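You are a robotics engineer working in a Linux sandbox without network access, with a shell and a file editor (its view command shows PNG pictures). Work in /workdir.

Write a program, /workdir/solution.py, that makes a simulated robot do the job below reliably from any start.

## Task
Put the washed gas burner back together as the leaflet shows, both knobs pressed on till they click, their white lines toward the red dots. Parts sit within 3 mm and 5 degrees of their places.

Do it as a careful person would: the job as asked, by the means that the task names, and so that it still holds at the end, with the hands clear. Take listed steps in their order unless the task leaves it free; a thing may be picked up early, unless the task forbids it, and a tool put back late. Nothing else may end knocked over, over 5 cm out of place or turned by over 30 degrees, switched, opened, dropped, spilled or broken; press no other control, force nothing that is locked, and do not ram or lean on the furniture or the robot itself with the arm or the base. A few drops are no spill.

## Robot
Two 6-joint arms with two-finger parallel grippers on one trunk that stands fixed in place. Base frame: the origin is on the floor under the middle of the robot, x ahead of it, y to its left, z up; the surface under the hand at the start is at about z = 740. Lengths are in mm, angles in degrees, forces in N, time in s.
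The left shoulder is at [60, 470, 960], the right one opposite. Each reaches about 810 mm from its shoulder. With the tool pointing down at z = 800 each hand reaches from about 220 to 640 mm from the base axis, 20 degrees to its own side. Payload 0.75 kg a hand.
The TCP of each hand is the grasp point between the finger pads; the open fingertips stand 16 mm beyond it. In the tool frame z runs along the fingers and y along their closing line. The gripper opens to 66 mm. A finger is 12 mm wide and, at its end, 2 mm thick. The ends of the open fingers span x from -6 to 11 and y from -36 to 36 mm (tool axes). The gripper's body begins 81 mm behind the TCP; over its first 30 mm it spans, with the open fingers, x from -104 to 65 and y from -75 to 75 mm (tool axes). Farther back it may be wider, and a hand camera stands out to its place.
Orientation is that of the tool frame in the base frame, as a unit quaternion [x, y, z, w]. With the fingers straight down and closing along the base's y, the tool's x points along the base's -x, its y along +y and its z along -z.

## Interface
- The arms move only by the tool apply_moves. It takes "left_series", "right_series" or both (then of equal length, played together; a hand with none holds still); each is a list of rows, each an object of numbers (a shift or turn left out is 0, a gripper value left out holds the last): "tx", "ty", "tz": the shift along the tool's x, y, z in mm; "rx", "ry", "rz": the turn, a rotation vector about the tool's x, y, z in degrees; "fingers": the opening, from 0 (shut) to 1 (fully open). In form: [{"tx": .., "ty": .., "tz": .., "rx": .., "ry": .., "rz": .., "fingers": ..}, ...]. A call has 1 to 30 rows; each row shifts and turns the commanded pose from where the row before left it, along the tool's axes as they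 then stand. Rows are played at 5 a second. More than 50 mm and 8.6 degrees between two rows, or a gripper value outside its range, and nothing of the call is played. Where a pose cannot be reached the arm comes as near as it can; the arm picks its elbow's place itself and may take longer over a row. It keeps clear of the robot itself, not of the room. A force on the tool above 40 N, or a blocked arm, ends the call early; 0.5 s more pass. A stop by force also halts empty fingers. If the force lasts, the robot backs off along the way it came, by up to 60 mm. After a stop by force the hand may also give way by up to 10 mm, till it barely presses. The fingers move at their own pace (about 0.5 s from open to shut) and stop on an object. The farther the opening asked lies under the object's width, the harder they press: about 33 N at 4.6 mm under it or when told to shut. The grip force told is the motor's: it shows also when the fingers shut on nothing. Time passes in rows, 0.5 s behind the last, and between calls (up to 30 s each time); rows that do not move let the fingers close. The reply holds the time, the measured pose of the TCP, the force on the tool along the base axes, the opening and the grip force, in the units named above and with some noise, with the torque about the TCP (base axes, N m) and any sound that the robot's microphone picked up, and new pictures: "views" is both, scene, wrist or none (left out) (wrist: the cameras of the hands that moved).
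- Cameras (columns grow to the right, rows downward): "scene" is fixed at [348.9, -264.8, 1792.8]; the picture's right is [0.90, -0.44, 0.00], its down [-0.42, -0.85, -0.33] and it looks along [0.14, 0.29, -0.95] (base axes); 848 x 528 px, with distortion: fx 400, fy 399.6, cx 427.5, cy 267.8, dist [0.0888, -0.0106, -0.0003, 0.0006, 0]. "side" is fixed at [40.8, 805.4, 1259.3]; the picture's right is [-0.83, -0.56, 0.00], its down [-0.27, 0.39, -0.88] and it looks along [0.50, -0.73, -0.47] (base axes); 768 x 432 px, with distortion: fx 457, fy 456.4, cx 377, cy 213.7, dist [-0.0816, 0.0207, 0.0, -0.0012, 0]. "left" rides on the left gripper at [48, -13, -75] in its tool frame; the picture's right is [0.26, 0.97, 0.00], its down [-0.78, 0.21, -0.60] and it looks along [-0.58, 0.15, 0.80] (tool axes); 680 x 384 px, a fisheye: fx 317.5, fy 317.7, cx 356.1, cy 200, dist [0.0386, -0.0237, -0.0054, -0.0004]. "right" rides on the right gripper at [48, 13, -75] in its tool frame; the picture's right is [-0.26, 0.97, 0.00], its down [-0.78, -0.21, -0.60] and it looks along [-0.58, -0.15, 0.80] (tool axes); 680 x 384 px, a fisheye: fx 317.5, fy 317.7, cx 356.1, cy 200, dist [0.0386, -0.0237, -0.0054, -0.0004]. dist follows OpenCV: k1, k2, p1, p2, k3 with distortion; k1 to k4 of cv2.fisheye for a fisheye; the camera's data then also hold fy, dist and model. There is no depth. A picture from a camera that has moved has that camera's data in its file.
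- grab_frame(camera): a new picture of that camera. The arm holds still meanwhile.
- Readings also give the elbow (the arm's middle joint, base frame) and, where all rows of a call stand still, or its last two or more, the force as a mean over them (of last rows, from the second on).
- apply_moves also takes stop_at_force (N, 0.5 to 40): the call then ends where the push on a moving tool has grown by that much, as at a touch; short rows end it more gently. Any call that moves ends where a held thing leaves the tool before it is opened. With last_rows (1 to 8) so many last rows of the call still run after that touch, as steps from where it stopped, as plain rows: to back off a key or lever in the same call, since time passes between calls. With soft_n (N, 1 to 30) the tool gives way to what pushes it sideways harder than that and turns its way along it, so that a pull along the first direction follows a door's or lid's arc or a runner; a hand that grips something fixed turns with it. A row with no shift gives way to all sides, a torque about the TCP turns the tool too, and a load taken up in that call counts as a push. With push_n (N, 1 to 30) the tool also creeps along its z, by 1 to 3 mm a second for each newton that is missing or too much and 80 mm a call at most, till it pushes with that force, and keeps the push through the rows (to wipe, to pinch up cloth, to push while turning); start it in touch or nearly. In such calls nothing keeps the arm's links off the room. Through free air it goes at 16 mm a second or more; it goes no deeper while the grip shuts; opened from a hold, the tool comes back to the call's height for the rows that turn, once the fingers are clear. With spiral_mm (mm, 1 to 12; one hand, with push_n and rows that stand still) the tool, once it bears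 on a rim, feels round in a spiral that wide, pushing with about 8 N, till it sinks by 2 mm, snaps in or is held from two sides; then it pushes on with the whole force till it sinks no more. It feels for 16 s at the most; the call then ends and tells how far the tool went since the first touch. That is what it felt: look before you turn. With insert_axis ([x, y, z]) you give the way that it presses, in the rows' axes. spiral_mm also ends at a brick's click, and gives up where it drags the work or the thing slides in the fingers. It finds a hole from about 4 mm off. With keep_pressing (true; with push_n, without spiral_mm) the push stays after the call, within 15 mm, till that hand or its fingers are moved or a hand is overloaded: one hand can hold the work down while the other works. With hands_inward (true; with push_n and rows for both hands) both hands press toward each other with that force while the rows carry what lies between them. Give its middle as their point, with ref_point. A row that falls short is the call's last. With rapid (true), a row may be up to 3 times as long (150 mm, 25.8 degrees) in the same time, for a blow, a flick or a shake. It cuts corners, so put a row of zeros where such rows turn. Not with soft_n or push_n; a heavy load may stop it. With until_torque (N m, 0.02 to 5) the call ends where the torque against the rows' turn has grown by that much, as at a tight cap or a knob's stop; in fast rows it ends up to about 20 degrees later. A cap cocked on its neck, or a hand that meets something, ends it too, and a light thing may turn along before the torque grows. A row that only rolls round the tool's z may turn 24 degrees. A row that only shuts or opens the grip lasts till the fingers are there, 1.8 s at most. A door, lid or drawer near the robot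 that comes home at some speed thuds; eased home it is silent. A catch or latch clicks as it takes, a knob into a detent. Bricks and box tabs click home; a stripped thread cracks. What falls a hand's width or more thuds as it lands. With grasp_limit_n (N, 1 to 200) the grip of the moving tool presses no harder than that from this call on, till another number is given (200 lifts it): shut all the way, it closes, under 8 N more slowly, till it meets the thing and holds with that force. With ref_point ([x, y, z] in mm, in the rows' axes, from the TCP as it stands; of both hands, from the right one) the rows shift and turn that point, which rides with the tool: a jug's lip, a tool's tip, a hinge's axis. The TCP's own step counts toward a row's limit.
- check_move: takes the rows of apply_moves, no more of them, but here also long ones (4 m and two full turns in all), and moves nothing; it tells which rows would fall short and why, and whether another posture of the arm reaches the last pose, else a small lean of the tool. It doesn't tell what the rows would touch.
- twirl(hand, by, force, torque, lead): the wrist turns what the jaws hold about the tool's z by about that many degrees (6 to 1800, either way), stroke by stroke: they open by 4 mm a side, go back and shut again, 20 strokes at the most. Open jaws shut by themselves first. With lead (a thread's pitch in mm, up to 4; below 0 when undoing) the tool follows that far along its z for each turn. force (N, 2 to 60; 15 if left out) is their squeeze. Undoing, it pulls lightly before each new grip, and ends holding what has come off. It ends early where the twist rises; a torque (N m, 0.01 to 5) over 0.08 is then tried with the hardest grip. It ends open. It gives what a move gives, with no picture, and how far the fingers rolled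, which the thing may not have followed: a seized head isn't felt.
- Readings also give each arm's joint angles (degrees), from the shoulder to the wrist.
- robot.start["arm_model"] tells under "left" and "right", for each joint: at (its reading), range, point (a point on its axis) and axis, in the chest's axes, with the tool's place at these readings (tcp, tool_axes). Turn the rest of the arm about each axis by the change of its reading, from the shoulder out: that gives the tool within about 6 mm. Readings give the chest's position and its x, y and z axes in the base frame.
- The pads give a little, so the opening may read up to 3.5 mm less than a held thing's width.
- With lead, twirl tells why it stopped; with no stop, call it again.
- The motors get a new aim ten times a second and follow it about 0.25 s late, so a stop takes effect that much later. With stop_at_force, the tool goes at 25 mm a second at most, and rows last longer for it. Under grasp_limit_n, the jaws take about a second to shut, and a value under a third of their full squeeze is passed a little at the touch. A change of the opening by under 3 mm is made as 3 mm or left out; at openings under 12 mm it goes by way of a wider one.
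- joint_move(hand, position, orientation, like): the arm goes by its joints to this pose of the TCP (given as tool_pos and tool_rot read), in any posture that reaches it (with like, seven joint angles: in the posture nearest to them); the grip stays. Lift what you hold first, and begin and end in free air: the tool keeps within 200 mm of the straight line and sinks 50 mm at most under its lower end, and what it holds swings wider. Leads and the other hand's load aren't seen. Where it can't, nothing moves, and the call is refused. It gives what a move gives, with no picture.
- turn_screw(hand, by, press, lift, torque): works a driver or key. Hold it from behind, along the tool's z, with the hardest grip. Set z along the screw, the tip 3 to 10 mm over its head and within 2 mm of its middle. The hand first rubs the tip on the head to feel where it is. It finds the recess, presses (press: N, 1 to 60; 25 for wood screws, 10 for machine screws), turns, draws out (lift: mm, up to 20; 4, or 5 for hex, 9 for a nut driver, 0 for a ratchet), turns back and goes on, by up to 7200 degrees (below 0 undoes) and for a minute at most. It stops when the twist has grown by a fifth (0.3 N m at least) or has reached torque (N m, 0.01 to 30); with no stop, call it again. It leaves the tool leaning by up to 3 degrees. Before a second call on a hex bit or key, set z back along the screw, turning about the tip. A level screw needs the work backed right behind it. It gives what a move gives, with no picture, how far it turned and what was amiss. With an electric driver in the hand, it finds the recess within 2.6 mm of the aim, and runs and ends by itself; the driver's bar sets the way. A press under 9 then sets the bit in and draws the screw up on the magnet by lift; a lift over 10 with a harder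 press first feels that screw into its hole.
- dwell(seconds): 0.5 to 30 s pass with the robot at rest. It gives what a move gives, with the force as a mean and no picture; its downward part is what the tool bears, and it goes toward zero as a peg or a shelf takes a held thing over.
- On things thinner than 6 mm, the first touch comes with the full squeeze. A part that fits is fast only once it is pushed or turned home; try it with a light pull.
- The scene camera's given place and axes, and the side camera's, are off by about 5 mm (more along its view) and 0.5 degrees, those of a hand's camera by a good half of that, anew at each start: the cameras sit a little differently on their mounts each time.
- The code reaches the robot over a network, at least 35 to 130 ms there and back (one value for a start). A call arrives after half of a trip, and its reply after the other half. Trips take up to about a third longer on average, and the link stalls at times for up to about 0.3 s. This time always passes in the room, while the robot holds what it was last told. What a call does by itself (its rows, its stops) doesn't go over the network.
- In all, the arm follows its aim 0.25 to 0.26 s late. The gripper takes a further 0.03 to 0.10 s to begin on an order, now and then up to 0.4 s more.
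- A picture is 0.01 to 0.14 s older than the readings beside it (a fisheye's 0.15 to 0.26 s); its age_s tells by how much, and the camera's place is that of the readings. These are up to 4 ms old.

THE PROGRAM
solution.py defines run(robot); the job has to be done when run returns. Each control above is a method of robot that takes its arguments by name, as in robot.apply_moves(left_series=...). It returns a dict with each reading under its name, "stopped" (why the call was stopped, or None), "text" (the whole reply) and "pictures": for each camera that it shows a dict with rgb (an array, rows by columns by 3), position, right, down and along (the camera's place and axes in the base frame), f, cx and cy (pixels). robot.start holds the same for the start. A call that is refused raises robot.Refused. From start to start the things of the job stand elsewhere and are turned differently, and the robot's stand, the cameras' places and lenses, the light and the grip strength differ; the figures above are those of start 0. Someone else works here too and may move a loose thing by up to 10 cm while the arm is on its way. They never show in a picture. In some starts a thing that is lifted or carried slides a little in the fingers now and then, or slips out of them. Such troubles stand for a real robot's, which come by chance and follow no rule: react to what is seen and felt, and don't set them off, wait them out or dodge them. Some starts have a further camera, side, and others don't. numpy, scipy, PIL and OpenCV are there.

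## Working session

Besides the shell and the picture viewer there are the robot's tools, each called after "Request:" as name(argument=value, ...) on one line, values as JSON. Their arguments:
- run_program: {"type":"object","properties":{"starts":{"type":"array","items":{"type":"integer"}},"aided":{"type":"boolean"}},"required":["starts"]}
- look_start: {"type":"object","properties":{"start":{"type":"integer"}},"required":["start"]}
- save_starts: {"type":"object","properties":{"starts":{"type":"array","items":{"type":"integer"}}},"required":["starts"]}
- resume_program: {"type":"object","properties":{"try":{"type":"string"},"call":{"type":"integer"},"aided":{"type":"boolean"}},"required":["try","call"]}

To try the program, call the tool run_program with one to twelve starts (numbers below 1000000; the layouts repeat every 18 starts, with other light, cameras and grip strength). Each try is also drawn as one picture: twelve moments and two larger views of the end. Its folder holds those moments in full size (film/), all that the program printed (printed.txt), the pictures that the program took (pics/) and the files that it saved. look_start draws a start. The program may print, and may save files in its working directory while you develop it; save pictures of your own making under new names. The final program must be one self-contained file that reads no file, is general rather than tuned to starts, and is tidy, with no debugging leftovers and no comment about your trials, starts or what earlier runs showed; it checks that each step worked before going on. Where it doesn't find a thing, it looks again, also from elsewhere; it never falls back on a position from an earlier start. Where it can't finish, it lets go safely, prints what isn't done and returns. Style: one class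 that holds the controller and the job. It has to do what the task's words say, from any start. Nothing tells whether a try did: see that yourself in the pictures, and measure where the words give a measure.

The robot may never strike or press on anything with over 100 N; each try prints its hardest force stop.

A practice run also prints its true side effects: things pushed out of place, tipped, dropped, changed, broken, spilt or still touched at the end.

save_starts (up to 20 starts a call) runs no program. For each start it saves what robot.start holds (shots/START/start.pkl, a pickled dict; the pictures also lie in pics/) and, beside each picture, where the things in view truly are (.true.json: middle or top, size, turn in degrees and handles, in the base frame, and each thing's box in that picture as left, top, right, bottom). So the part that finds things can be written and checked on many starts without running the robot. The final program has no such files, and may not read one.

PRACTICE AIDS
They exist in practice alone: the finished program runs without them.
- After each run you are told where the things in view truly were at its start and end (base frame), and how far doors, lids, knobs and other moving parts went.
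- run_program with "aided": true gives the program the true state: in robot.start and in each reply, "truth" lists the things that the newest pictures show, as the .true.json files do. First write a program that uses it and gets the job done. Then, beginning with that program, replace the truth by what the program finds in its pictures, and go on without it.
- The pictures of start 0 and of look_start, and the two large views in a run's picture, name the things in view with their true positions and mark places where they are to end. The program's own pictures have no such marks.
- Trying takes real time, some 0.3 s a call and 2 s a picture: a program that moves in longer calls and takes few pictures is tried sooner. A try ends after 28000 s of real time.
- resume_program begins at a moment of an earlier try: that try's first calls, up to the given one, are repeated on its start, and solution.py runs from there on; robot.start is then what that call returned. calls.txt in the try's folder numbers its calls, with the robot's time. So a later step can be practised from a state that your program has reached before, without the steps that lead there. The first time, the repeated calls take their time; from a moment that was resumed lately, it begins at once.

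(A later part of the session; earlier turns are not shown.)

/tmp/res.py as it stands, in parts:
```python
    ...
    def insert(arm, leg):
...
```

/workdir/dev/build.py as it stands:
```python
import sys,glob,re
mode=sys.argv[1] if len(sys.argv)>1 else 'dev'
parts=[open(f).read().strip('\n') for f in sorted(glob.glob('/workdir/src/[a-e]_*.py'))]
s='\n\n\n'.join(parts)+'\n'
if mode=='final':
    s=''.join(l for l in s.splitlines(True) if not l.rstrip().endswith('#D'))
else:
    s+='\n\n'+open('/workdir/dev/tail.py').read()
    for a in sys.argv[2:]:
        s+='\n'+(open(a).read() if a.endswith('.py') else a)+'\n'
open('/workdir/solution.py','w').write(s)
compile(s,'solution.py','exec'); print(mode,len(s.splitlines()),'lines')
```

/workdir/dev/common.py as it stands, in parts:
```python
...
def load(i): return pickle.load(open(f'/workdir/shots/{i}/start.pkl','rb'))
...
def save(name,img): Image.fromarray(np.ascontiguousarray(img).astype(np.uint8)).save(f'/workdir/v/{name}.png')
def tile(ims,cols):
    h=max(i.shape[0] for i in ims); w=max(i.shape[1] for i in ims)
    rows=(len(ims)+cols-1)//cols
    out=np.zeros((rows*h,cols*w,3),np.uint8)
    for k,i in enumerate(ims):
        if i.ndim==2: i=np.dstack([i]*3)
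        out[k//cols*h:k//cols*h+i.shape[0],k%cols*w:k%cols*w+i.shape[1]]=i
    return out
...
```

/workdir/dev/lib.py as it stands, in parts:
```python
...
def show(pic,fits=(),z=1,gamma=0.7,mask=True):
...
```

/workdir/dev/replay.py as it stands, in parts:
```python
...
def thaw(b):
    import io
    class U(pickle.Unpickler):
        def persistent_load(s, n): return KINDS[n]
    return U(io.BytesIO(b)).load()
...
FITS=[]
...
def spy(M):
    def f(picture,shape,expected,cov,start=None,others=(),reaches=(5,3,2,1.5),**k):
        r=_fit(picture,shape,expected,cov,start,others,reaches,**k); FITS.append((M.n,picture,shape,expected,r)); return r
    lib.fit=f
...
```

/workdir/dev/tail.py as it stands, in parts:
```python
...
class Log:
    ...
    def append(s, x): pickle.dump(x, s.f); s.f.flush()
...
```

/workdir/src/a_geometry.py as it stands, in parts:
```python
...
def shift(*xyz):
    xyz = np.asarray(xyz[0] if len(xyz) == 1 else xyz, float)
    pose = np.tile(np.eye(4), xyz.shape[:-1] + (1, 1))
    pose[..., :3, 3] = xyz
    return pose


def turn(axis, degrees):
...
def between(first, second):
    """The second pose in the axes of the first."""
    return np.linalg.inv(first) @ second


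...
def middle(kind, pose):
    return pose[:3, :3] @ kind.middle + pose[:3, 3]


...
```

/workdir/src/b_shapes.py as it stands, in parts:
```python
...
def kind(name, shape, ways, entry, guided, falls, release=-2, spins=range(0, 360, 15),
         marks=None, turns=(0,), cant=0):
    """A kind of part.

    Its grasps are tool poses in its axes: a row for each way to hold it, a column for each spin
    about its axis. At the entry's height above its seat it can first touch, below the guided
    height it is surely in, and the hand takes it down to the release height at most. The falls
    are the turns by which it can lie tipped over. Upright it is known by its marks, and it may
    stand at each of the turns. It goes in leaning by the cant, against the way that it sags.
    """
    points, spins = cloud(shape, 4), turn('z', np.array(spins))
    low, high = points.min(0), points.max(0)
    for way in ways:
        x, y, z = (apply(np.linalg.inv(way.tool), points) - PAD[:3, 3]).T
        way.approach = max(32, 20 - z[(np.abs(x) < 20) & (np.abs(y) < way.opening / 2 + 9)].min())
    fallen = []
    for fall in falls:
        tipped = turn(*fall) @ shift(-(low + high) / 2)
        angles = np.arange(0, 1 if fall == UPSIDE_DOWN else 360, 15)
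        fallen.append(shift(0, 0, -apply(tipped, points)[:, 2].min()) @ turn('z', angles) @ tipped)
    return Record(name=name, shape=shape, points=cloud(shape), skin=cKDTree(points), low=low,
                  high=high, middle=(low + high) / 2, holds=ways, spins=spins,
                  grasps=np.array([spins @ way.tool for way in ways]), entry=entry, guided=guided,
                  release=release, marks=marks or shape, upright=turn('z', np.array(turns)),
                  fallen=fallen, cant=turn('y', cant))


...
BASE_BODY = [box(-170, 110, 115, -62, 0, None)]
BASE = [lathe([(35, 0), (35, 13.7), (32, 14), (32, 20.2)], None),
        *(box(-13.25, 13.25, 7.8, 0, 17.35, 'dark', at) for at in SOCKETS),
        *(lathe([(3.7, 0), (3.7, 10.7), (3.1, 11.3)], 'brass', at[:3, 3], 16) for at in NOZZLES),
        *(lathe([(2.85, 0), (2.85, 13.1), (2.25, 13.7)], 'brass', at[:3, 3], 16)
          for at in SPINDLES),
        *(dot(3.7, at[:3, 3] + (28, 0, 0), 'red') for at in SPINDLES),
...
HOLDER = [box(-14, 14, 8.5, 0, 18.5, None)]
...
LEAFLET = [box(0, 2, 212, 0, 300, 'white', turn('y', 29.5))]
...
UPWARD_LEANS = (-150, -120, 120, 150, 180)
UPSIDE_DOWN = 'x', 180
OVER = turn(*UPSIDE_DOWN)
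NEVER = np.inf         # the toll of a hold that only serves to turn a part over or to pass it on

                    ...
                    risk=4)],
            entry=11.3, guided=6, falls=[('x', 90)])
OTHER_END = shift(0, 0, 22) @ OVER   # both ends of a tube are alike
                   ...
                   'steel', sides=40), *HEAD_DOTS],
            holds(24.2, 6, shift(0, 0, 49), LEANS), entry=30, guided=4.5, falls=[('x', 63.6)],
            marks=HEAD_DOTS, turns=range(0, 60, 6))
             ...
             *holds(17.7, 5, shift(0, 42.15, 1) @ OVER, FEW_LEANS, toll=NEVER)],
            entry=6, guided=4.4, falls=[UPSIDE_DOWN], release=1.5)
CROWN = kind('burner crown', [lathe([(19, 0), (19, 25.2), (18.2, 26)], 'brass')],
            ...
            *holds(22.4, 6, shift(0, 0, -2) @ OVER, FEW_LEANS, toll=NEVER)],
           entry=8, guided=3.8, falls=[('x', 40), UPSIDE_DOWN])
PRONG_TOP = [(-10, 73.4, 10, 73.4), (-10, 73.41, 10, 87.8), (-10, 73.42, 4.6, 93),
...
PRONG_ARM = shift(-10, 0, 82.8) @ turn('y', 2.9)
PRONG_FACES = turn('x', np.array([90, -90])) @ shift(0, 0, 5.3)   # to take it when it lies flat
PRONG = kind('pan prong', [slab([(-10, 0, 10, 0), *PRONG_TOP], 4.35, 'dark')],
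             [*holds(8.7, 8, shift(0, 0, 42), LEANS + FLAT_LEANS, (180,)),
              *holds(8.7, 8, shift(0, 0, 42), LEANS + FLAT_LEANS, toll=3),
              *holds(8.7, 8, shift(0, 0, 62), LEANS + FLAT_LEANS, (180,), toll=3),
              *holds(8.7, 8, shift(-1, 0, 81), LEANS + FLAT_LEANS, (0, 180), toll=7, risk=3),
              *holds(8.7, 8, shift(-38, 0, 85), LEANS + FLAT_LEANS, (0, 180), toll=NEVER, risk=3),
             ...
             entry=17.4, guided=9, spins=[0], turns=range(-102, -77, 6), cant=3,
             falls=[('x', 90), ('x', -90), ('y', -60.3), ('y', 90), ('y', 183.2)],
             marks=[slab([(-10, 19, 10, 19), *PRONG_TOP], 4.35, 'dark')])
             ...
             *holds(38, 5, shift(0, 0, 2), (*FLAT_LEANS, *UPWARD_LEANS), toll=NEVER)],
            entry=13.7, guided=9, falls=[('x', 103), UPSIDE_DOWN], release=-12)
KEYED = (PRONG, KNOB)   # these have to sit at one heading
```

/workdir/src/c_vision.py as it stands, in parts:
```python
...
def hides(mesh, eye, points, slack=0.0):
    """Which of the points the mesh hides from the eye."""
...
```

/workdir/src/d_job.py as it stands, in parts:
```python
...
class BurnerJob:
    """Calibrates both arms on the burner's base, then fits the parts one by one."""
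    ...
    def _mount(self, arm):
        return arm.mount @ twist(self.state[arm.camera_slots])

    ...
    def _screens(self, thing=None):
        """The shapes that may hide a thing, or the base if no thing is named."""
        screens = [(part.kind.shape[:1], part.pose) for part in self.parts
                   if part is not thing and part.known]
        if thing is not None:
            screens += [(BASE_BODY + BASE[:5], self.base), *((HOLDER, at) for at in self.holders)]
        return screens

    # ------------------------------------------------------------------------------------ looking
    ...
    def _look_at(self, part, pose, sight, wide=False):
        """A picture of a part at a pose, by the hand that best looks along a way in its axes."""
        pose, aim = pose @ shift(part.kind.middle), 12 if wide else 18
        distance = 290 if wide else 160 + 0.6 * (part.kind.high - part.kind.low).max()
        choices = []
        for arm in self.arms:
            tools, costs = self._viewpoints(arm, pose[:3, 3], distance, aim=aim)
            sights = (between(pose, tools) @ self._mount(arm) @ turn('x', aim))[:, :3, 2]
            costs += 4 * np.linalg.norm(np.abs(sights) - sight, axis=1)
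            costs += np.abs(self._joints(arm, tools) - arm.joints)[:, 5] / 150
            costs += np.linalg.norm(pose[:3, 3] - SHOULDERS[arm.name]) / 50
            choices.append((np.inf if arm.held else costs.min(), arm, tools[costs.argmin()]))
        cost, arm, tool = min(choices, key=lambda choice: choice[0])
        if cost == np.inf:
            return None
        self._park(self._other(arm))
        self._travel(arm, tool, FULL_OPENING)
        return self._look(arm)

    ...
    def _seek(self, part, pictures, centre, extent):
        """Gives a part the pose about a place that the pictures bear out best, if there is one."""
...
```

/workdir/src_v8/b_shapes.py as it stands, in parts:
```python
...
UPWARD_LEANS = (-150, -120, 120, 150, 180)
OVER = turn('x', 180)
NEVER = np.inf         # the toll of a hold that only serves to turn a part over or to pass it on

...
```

```bash
cd /workdir/dev; rm /tmp/ends.pkl /tmp/faces.pkl; cat > /tmp/p4.py <<'E'
import sys; sys.path.insert(0,'/workdir/dev')
from replay import *
ims=[]
for o in pickle.load(open('/tmp/seek195.pkl','rb'))[:2]:
    d,part,pictures,centre,extent=thaw(o['state']); J=BurnerJob.__new__(BurnerJob); J.__dict__.update(d)
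    lib.say=lambda *a: print(*[np.round(x,2) if not isinstance(x,str) else x for x in a])
    FITS.clear(); spy(Record(n=o['n']))
    t=time.time(); J._seek(part,pictures,centre,extent); print(time.time()-t)
    F=[f for f in FITS if np.linalg.norm(middle(PRONG,f[4].pose)[:2]-(552,-235))<30]
    F.sort(key=lambda f:-f[4].quality)
    for f in F[:2]:
        im=show(pictures[0],[f[4]],4); c=f[4].uv.mean(0)*4; x,y=int(max(c[0]-330,0)),int(max(c[1]-330,0)); ims.append(im[y:y+660,x:x+660].copy())
save('f',tile(ims,2))
E
python /tmp/p4.py
```

```text
measure pan prong 0.73 73 [ 579.94 -272.6   748.53] 12.99 89.98 [-0.78 -3.75 -0.07]
measure pan prong 0.75 72 [ 579.35 -272.    753.08] 20.34 95.89 [-1.36 -3.15 -0.52]
measure pan prong 0.65 83 [ 581.83 -280.18  748.53] -166.84 89.85 [ 0.54 -2.42 -0.07]
measure pan prong 0.64 81 [ 580.58 -277.45  751.05] -166.5 86.89 [-0.7   0.31 -2.54]
measure pan prong 0.45 58 [ 569.21 -275.9   744.57] -79.05 2.16 [ 1.75 -1.02 -0.08]
measure pan prong 0.58 59 [ 573.87 -273.36  749.56] -78.26 3.57 [6.4  1.52 0.32]
measure pan prong 0.73 33 [ 627.71 -111.58  750.26] -90.1 90.02 [ 0.25 -0.19  0.02]
measure pan prong 0.8 30 [ 626.16 -112.52  755.39] -89.03 91.09 [-1.31 -1.13  0.15]
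measure pan prong 0.79 33 [ 627.69 -204.9   750.2 ] 90.09 89.94 [ 0.22 -0.51 -0.05]
measure pan prong 0.72 32 [ 626.33 -204.16  754.79] 89.74 89.65 [-1.13  0.23 -0.46]
measure pan prong 0.39 69 [ 561.24 -298.84  746.84] -82.27 12.93 [14.55  0.2   0.37]
measure pan prong 0.44 79 [ 556.55 -301.36  753.93] -76.9 16.4 [ 9.86 -2.32  2.47]Traceback (most recent call last):
  File "/tmp/p4.py", line 8, in <module>
    t=time.time(); J._seek(part,pictures,centre,extent); print(time.time()-t)
                   ~~~~~~~^^^^^^^^^^^^^^^^^^^^^^^^^^^^^
  File "<string>", line 1385, in _seek
  File "/tmp/p4.py", line 6, in <lambda>
    lib.say=lambda *a: print(*[np.round(x,2) if not isinstance(x,str) else x for x in a])
                               ~~~~~~~~^^^^^
    return _wrapfunc(a, 'round', decimals=decimals, out=out)
    return _wrapit(obj, method, *args, **kwds)
    result = getattr(arr, method)(*args, **kwds)
numpy._core._exceptions._UFuncOutputCastingError: Cannot cast ufunc 'multiply' output from dtype('float64') to dtype('bool') with casting rule 'same_kind'
```

View /workdir/v/f.png

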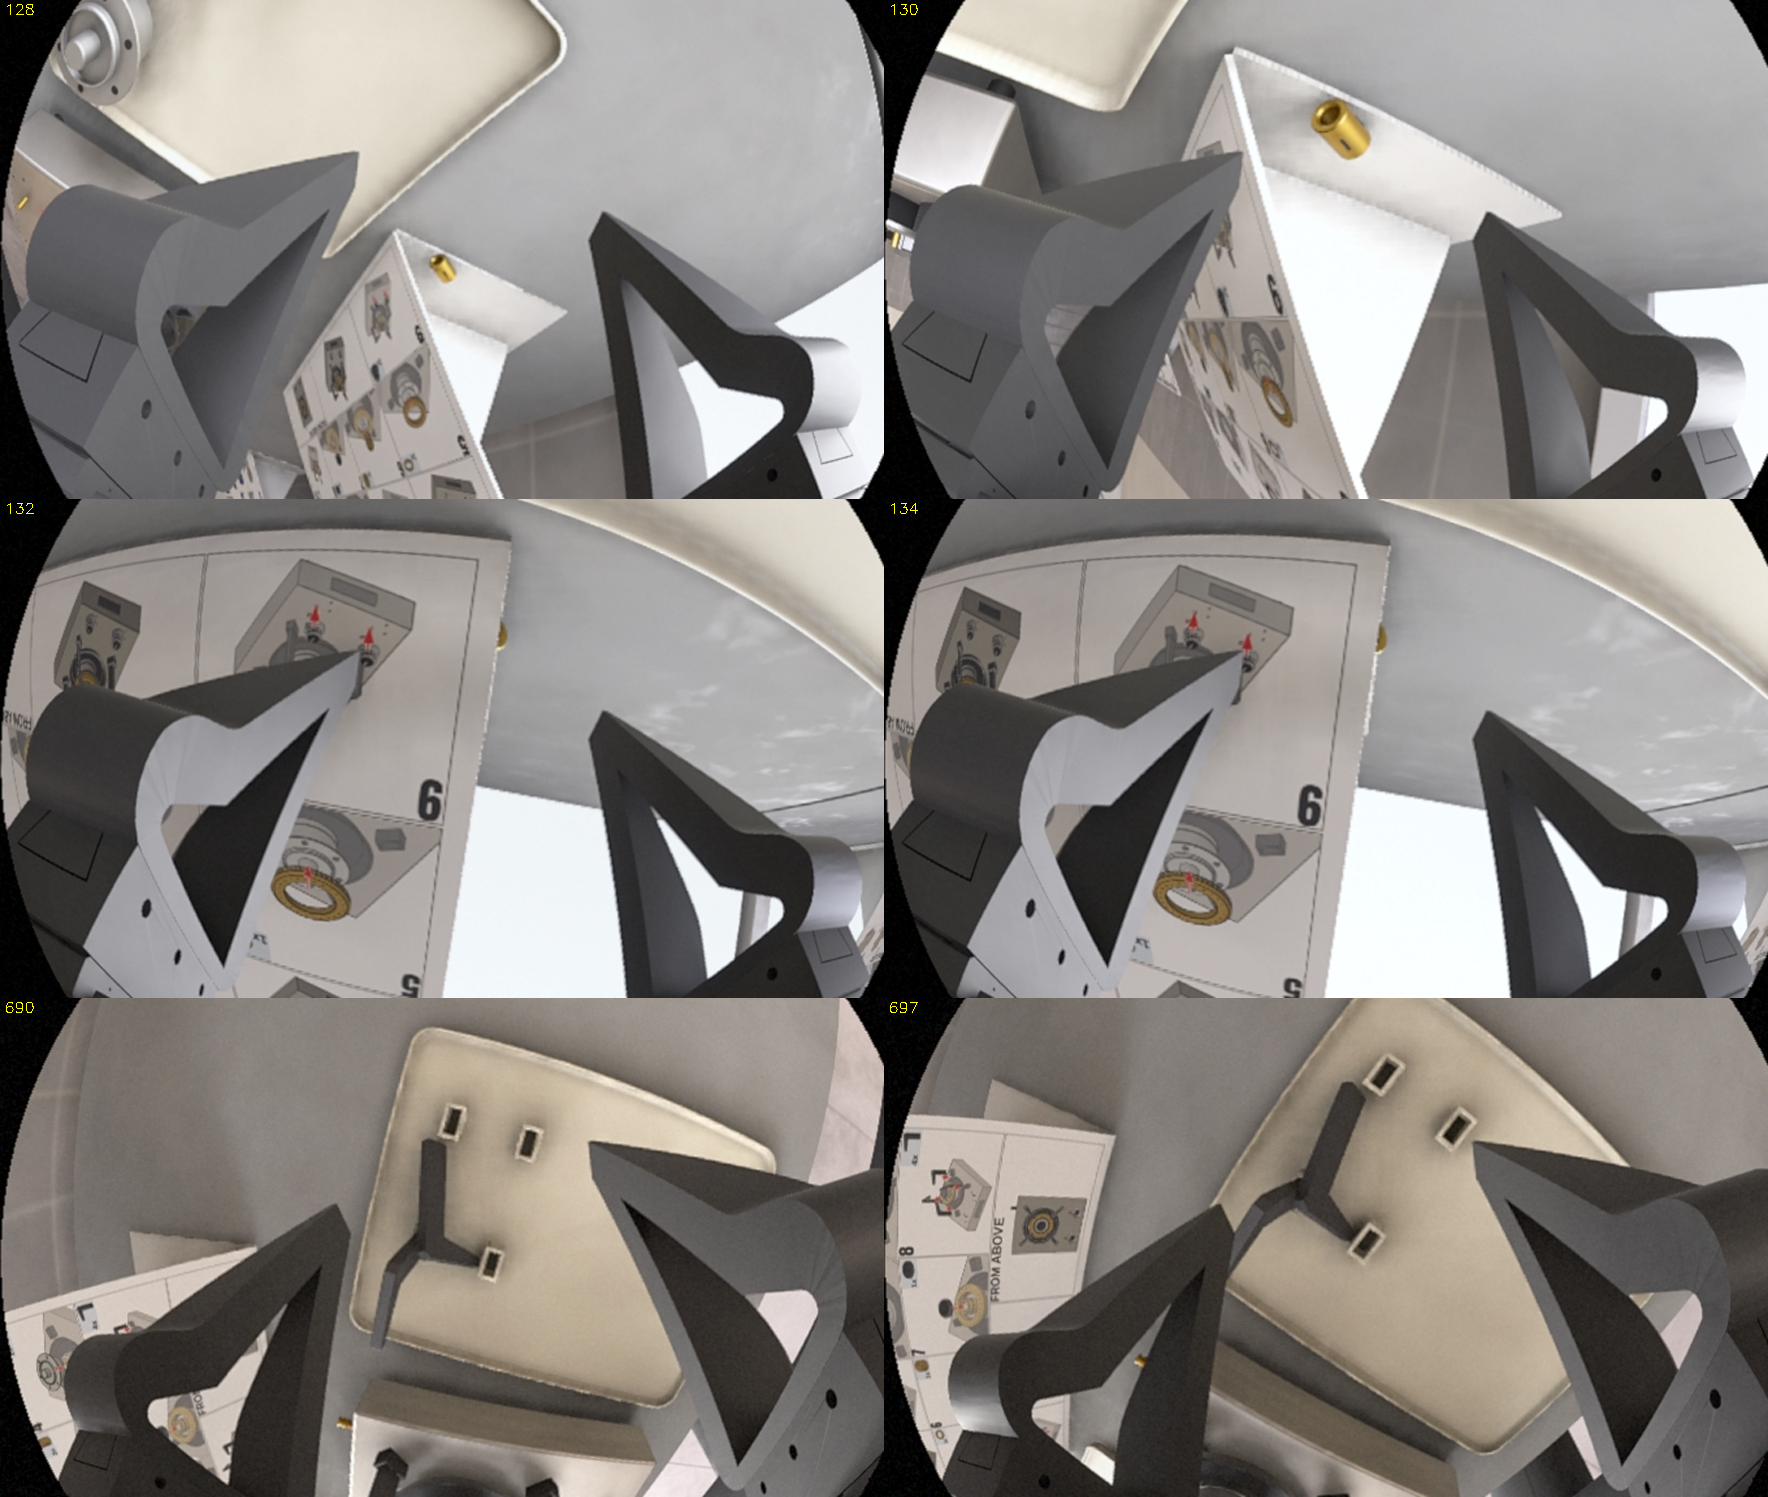

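```bash
cd /workdir; python - <<'E'
p='src/b_shapes.py'; s=open(p).read()
s=s.replace('''        tipped = turn(*fall) @ shift(-(low + high) / 2)
        angles = np.arange(0, 1 if fall == UPSIDE_DOWN else 360, 15)''','''        tipped = fall @ shift(-(low + high) / 2)
        angles = np.arange(0, 1 if fall is OVER else 360, 15)''')
s=s.replace('''UPSIDE_DOWN = 'x', 180
OVER = turn(*UPSIDE_DOWN)
''','''OVER = turn('x', 180)
''')
s=s.replace("falls=[('x', 90)]","falls=[turn('x', 90)]").replace("falls=[('x', 63.6)]","falls=[turn('x', 63.6)]").replace("falls=[UPSIDE_DOWN]","falls=[OVER]")
s=s.replace("falls=[('x', 40), UPSIDE_DOWN]","falls=[turn('x', 40), OVER]").replace("falls=[('x', 103), UPSIDE_DOWN]","falls=[turn('x', 103), OVER]")
s=s.replace("""falls=[('x', 90), ('x', -90), ('y', -60.3), ('y', 90), ('y', 183.2)],""","""falls=[*turn('x', [90, -90, 0, 45, -45]) @ turn('y', -60.3), *turn('y', [90, 183.2])],""")
s=s.replace("turn('x', np.array([90, -90]))","turn('x', [90, -90])")
open(p,'w').write(s)
p='src/d_job.py'; s=open(p).read()
s=s.replace('''            screens += [(BASE_BODY + BASE[:5], self.base), *((HOLDER, at) for at in self.holders)]
        return screens
''','''            screens += [(BASE_BODY + BASE[:5], self.base), (LEAFLET, self.leaflet),
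                        *((HOLDER, at) for at in self.holders)]
        return screens
''')
s=s.replace('''            sights = (between(pose, tools) @ self._mount(arm) @ turn('x', aim))[:, :3, 2]
            costs += 4 * np.linalg.norm(np.abs(sights) - sight, axis=1)
''','''            cameras = tools @ self._mount(arm) @ turn('x', aim)
            costs += 4 * np.linalg.norm(np.abs(between(pose, cameras)[:, :3, 2]) - sight, axis=1)
            costs += 6 * np.any([hides(mesh, between(at, pose)[:3, 3], between(at, cameras)[:, :3, 3])
                                 for shape, at in self._screens(part) for mesh in shape], 0)
''')
open(p,'w').write(s)
E
grep -n "UPSIDE\|fallen" src/*.py dev/*.py | cut -c1-140; cd dev; sed -i 's/np.round(x,2) if not isinstance(x,str) else x/np.round(x,2) if not isinstance(x,(str,bool)) else x/' /tmp/p4.py; python /tmp/p4.py
```

```text
src/b_shapes.py:109:    fallen = []
src/b_shapes.py:113:        fallen.append(shift(0, 0, -apply(tipped, points)[:, 2].min()) @ turn('z', angles) @ tipped)
src/b_shapes.py:118:                  fallen=fallen, cant=turn('y', cant))
src/d_job.py:564:            for stances in [kind.upright, *kind.fallen * part.dropped]:
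src/d_job.py:742:            stances += [stance for fallen in kind.fallen[:2] for stance in fallen[::2]]
dev/t_fall.py:22:    f=rng.integers(len(k.fallen)) if k is not PRONG else rng.choice(5,p=[.35,.35,.1,.1,.1])
dev/t_fall.py:24:        T=shift(*middle(k,p.pose)[:2]+rng.normal(0,45,2),0)@turn('z',rng.uniform(0,360))@k.fallen[f][0]
dev/t_fall2.py:22:    f=rng.integers(len(k.fallen)) if k is not PRONG else rng.choice(5,p=[.35,.35,.1,.1,.1])
dev/t_fall2.py:24:        T=shift(*middle(k,p.pose)[:2]+rng.normal(0,60,2),0)@turn('z',rng.uniform(0,360))@k.fallen[f][0]
measure pan prong 0.69 81 [ 579.46 -279.92  753.47] -27.26 69.45 [2.97 1.9  0.  ]
measure pan prong 0.91 80 [ 580.12 -278.87  752.98] -36.66 61.31 [ 3.64  2.95 -5.49]
measure pan prong 0.75 75 [ 581.09 -280.65  753.47] -122.84 69.45 [-3.54 -1.98  0.01]
measure pan prong 0.75 76 [ 580.77 -281.44  756.16] -122.56 66.49 [-3.86 -2.76 -2.31]
measure pan prong 0.73 73 [ 579.95 -272.59  748.53] 13.01 89.99 [-0.98 -3.91 -0.06]
measure pan prong 0.75 73 [ 579.4  -271.92  753.24] 20.64 96.51 [-1.52 -3.25 -0.36]
measure pan prong 0.66 83 [ 581.73 -280.14  748.55] -166.86 89.84 [ 0.71 -2.44 -0.05]
measure pan prong 0.65 83 [ 581.5  -280.65  751.12] -164.87 87.15 [ 0.48 -2.95 -2.48]
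measure pan prong 0.45 58 [ 569.21 -275.9   744.57] -79.05 2.16 [ 1.75 -1.02 -0.08]
measure pan prong 0.58 59 [ 573.87 -273.36  749.56] -78.26 3.57 [6.4  1.52 0.32]
measure pan prong 0.39 69 [ 561.24 -298.84  746.84] -82.27 12.93 [14.55  0.2   0.37]
measure pan prong 0.44 79 [ 556.55 -301.36  753.93] -76.9 16.4 [ 9.86 -2.32  2.47]
sought pan prong True 0.8 [ 552.51 -235.37  759.03] [-0.26  0.84  0.48]
16.396647453308105
measure pan prong 0.69 88 [ 580.84 -278.85  753.14] -122.19 69.07 [-2.96 -0.91 -0.33]
measure pan prong 0.77 84 [ 580.74 -279.84  756.89] -115.94 65.69 [-3.06 -1.9  -1.58]
measure pan prong 0.56 91 [ 579.52 -279.73  753.82] -26.6 69.89 [3.87 1.36 0.36]
measure pan prong 0.89 90 [ 580.36 -278.36  751.92] -39.67 60.78 [ 4.71  2.72 -6.54]
measure pan prong 0.7 87 [ 579.77 -274.25  748.41] 13.85 89.79 [-0.32 -3.32 -0.18]
measure pan prong 0.66 100 [ 580.07 -274.41  747.15] 14.09 82.34 [-0.01 -3.48 -6.44]
measure pan prong 0.58 65 [ 571.2  -266.45  836.24] 166.67 178.48 [ 2.29 -8.62 -0.62]
measure pan prong 0.57 65 [ 569.29 -262.22  841.91] 169.37 178.17 [ 0.39 -4.4   0.05]
measure pan prong 0.57 95 [ 581.34 -282.26  748.41] -166.73 89.76 [ 1.16 -2.3  -0.19]
measure pan prong 0.63 98 [ 582.06 -282.09  746.1 ] -166.71 81.42 [ 1.88 -2.13 -7.5 ]
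measure pan prong 0.43 81 [ 564.33 -300.65  746.86] -80.35 13.36 [17.64 -1.62  0.4 ]
measure pan prong 0.4 93 [ 552.11 -302.17  754.87] -81.63 19.29 [ 5.42 -3.13  3.4 ]
sought pan prong True 0.78 [ 553.52 -234.36  757.79] [-0.26  0.83  0.49]
17.359816312789917
```

View /workdir/v/f.png

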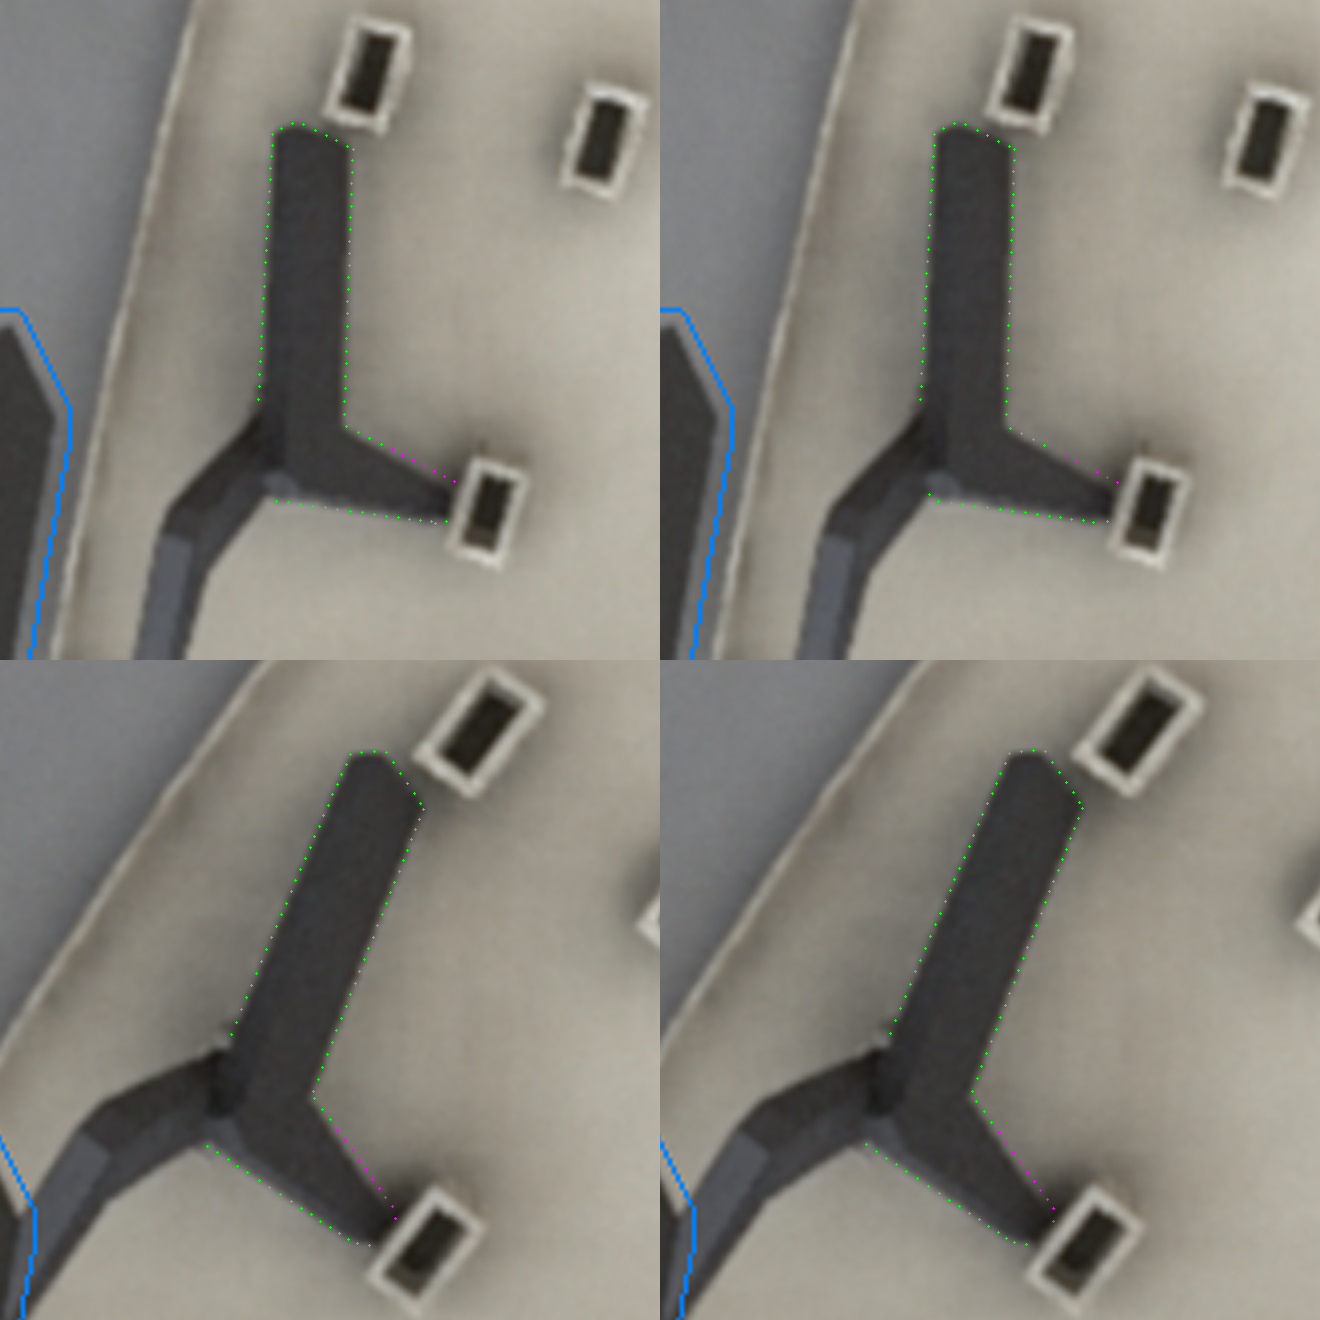

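```bash
cd /workdir; cp -r src src_v10; python dev/build.py dev dev/harness.py && python -c "import ast;ast.parse(open('solution.py').read())" && cat dev/tail.py | head -90
```

```text
dev 1975 lines
import pickle, time, traceback, os
np.set_printoptions(precision=2, suppress=True, linewidth=200)
NOTES = open('notes.txt', 'w', buffering=1) if os.path.basename(os.getcwd()) != 'workdir' else None
LIMIT = 2100
class Log:
    def __init__(s): s.f = open('log.pks', 'wb')
    def append(s, x): pickle.dump(x, s.f); s.f.flush()
class Proxy:
    def __init__(s, robot):
        s._t = None; s._r = robot; s.start = robot.start; s.Refused = robot.Refused; s.log = Log(); s.n = 0; s.clock = 0
        s._keep('start', None, robot.start)
    def _keep(s, name, kw, r):
        r = dict(r)
        r['pictures'] = {c: {k: (cv2.imencode('.png', v)[1] if k == 'rgb' else v) for k, v in p.items()} for c, p in (r.get('pictures') or {}).items()}
        s.log.append((name, kw, r)); s.clock = r.get('clock', s.clock); s.truth = r.get("truth") if r["pictures"] else getattr(s, "_t", None); s._t = s.truth
    def __getattr__(s, name):
        def call(**kw):
            s.n += 1
            if s.clock > LIMIT: raise TimeoutError('dev limit')
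            try:
                r = getattr(s._r, name)(**kw)
            except s.Refused as e:
                s.log.append((name, kw, {'refused': str(e)})); say('REFUSED', name, e); raise
            s._keep(name, kw, r)
            ex = [l for l in r['text'].split('\n') if l and not l.split(':')[0].startswith(('left_', 'right_', 'left joints allow', 'right joints allow', 'chest', 'clock', 'truth', 'taken', 'stops so far'))]
            if ex: say('   !!', ex)
            return r
        return call
PROXY = None
def say(*a):
    NOTES.write('%4d %5.0f ' % (PROXY.n, PROXY.clock) + ' '.join(('%.2f' % x if isinstance(x, float) else str(x)) for x in a) + '\n')
def checkpoint(job, name):
    d = {k: v for k, v in vars(job).items() if k != 'robot'}; d['pass_tables'] = {}
    CHECK[name] = (PROXY.n, freeze(d)); say('checkpoint', name)
CHECK = {}
KINDS = dict(BOWL=BOWL, TUBE=TUBE, HEAD=HEAD, RING=RING, CROWN=CROWN, CAP=CAP, PRONG=PRONG, KNOB=KNOB)
def freeze(d):
    import io
    class P(pickle.Pickler):
        def persistent_id(s, o):
            for n, k in KINDS.items():
                if o is k: return n
    f = io.BytesIO(); P(f).dump(d); return f.getvalue()
def thaw(b):
    import io
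    class U(pickle.Unpickler):
        def persistent_load(s, n): return KINDS[n]
    return U(io.BytesIO(b)).load()
plain_run = run
main = plain_run
def run(robot):
    global PROXY
    PROXY = Proxy(robot)
    try:
        main(PROXY)
    except Exception:
        say(traceback.format_exc()); print(traceback.format_exc()[-700:])
    finally:
        pickle.dump(CHECK, open('check.pkl', 'wb')); say('cpu', time.process_time())
```

```bash
cd /workdir; ls; wc -l src/*; head -c 1500 solution.py; cat dev/harness.py
```

```text
dev
pics
runs
shots
solution.py
src
src_v10
src_v5
src_v6
src_v7
src_v8
src_v9
start0
v
  203 src/a_geometry.py
  223 src/b_shapes.py
  339 src/c_vision.py
 1089 src/d_job.py
    2 src/e_run.py
 1856 total
"""Puts the washed gas burner back together in the order of its leaflet.

Lengths are in mm and angles in degrees. A pose is a 4 x 4 matrix, a twist is a shift followed by
a rotation vector, and the covariance of a pose is that of a twist in the thing's own axes.
Things are found and measured by laying the outlines of their shapes on the edges in a picture.
"""
from contextlib import suppress
from itertools import chain, product
from types import SimpleNamespace as Record

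import cv2
import numpy as np
from scipy.spatial import cKDTree
from scipy.spatial.transform import Rotation

# ------------------------------------------------------------------------------------------ poses


def shift(*xyz):
    xyz = np.asarray(xyz[0] if len(xyz) == 1 else xyz, float)
    pose = np.tile(np.eye(4), xyz.shape[:-1] + (1, 1))
    pose[..., :3, 3] = xyz
    return pose


def turn(axis, degrees):
    angle = np.radians(degrees)
    i, j = {'x': (1, 2), 'y': (2, 0), 'z': (0, 1)}[axis]
    pose = np.tile(np.eye(4), np.shape(angle) + (1, 1))
    pose[..., i, i] = pose[..., j, j] = np.cos(angle)
    pose[..., j, i], pose[..., i, j] = np.sin(angle), -np.sin(angle)
    return pose


def twist(vector):
    vector = np.asarray(vector, float)
    pose = shift(vector[..., :3])
    pose[..., :3, :3] = Rotation.from_rotvec(vector[..., 3:], degrees=True).as_matrix()
    return pose


def untwist(pose):
    spin = Rotation.from_matrix(pose[..., :3, :3]).as_rotvec(degrees=True)
    return np.concatenate([poLIMIT = 2800
TRUE = dict(knob='gas knob')
class Test(BurnerJob):
    P = {'drip bowl': 0.05, 'mixer tube': 0.3, 'burner head': 0.15, 'flame ring': 0.15, 'burner crown': 0.1, 'burner cap': 0.1, 'pan prong': 0.45, 'knob': 0.25}
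    FLIP = True
    def _truth(self, part):
        T = [t for t in (PROXY.truth or []) if t['name'] == TRUE.get(part.kind.name, part.kind.name)]
        m = middle(part.kind, part.pose)
        if T:
            t = min(T, key=lambda t: np.linalg.norm(np.array(t['centre']) - m))
            say('TRUTH', t['centre'], 'tilt', t['tilt'], 'yaw', t['yaw'], 'est', m, float(tilt(part.pose)), part.pose[:3, 2])
    def _locate(self, part):
        fell = part.dropped
        super()._locate(part)
        if fell or part.touched: self._truth(part)
    def _pick(self, part, move):
        super()._pick(part, move)
        if getattr(part, 'tested', False) or not move.arm.held: return
        part.tested = True
        if RNG.random() < self.P[part.kind.name]:
            arm = move.arm; tool = self._tool(arm)
            for _ in range(200):
                big = {TUBE.name: 35, CAP.name: 60, KNOB.name: 50, CROWN.name: 50}.get(part.kind.name, 12)
                goal = shift(*RNG.normal(0, 15, 2), RNG.uniform(10, 85)) @ tool @ twist([0, 0, 0, *RNG.uniform(-big, big, 2) * (0.7, 1), 0])
                if strain(self._joints(arm, goal)) < 4 and min(clearance(goal[None], self._obstacles(part), 0, 66)[0], self._headroom(goal[None], 66)[0]) > 15: break
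            else: goal = shift(0, 0, 40) @ tool
            self._move(arm, goal)
            say('TESTDROP', part.kind.name, middle(part.kind, part.pose), float(tilt(part.pose)))
            arm.held, part.dropped, part.known = None, True, False
            self._play(arm, [], part.hold.width + 16, rest=3)
            part.pose = self._grounded(part.kind, part.pose)
            raise Setback('test drop')
    def _assemble(self):
        ok = True
        for kind, seat in STEPS[self.done:]:
            try:
                if ok or kind in KEYED: self._fit_part(kind, seat)
            except Setback as e:
                say('FAILED', kind.name, e); print('FAILED', kind.name, e); ok = ok and kind in (TUBE, PRONG, KNOB)
                self._clear_away()
                bad = [p for p in self.parts if p.kind is kind and p.seat is None and p.touched]
                if bad: bad[0].seat = seat
            self.done += 1
            checkpoint(self, self.done - 1)
        if ok: super()._assemble()
RNG = None
def main(robot):
    global RNG
    RNG = np.random.default_rng(int(abs(robot.start['left_tool_pos'][0] * 977 + robot.start['right_tool_pos'][1] * 131)))
    Test(robot).run()
```

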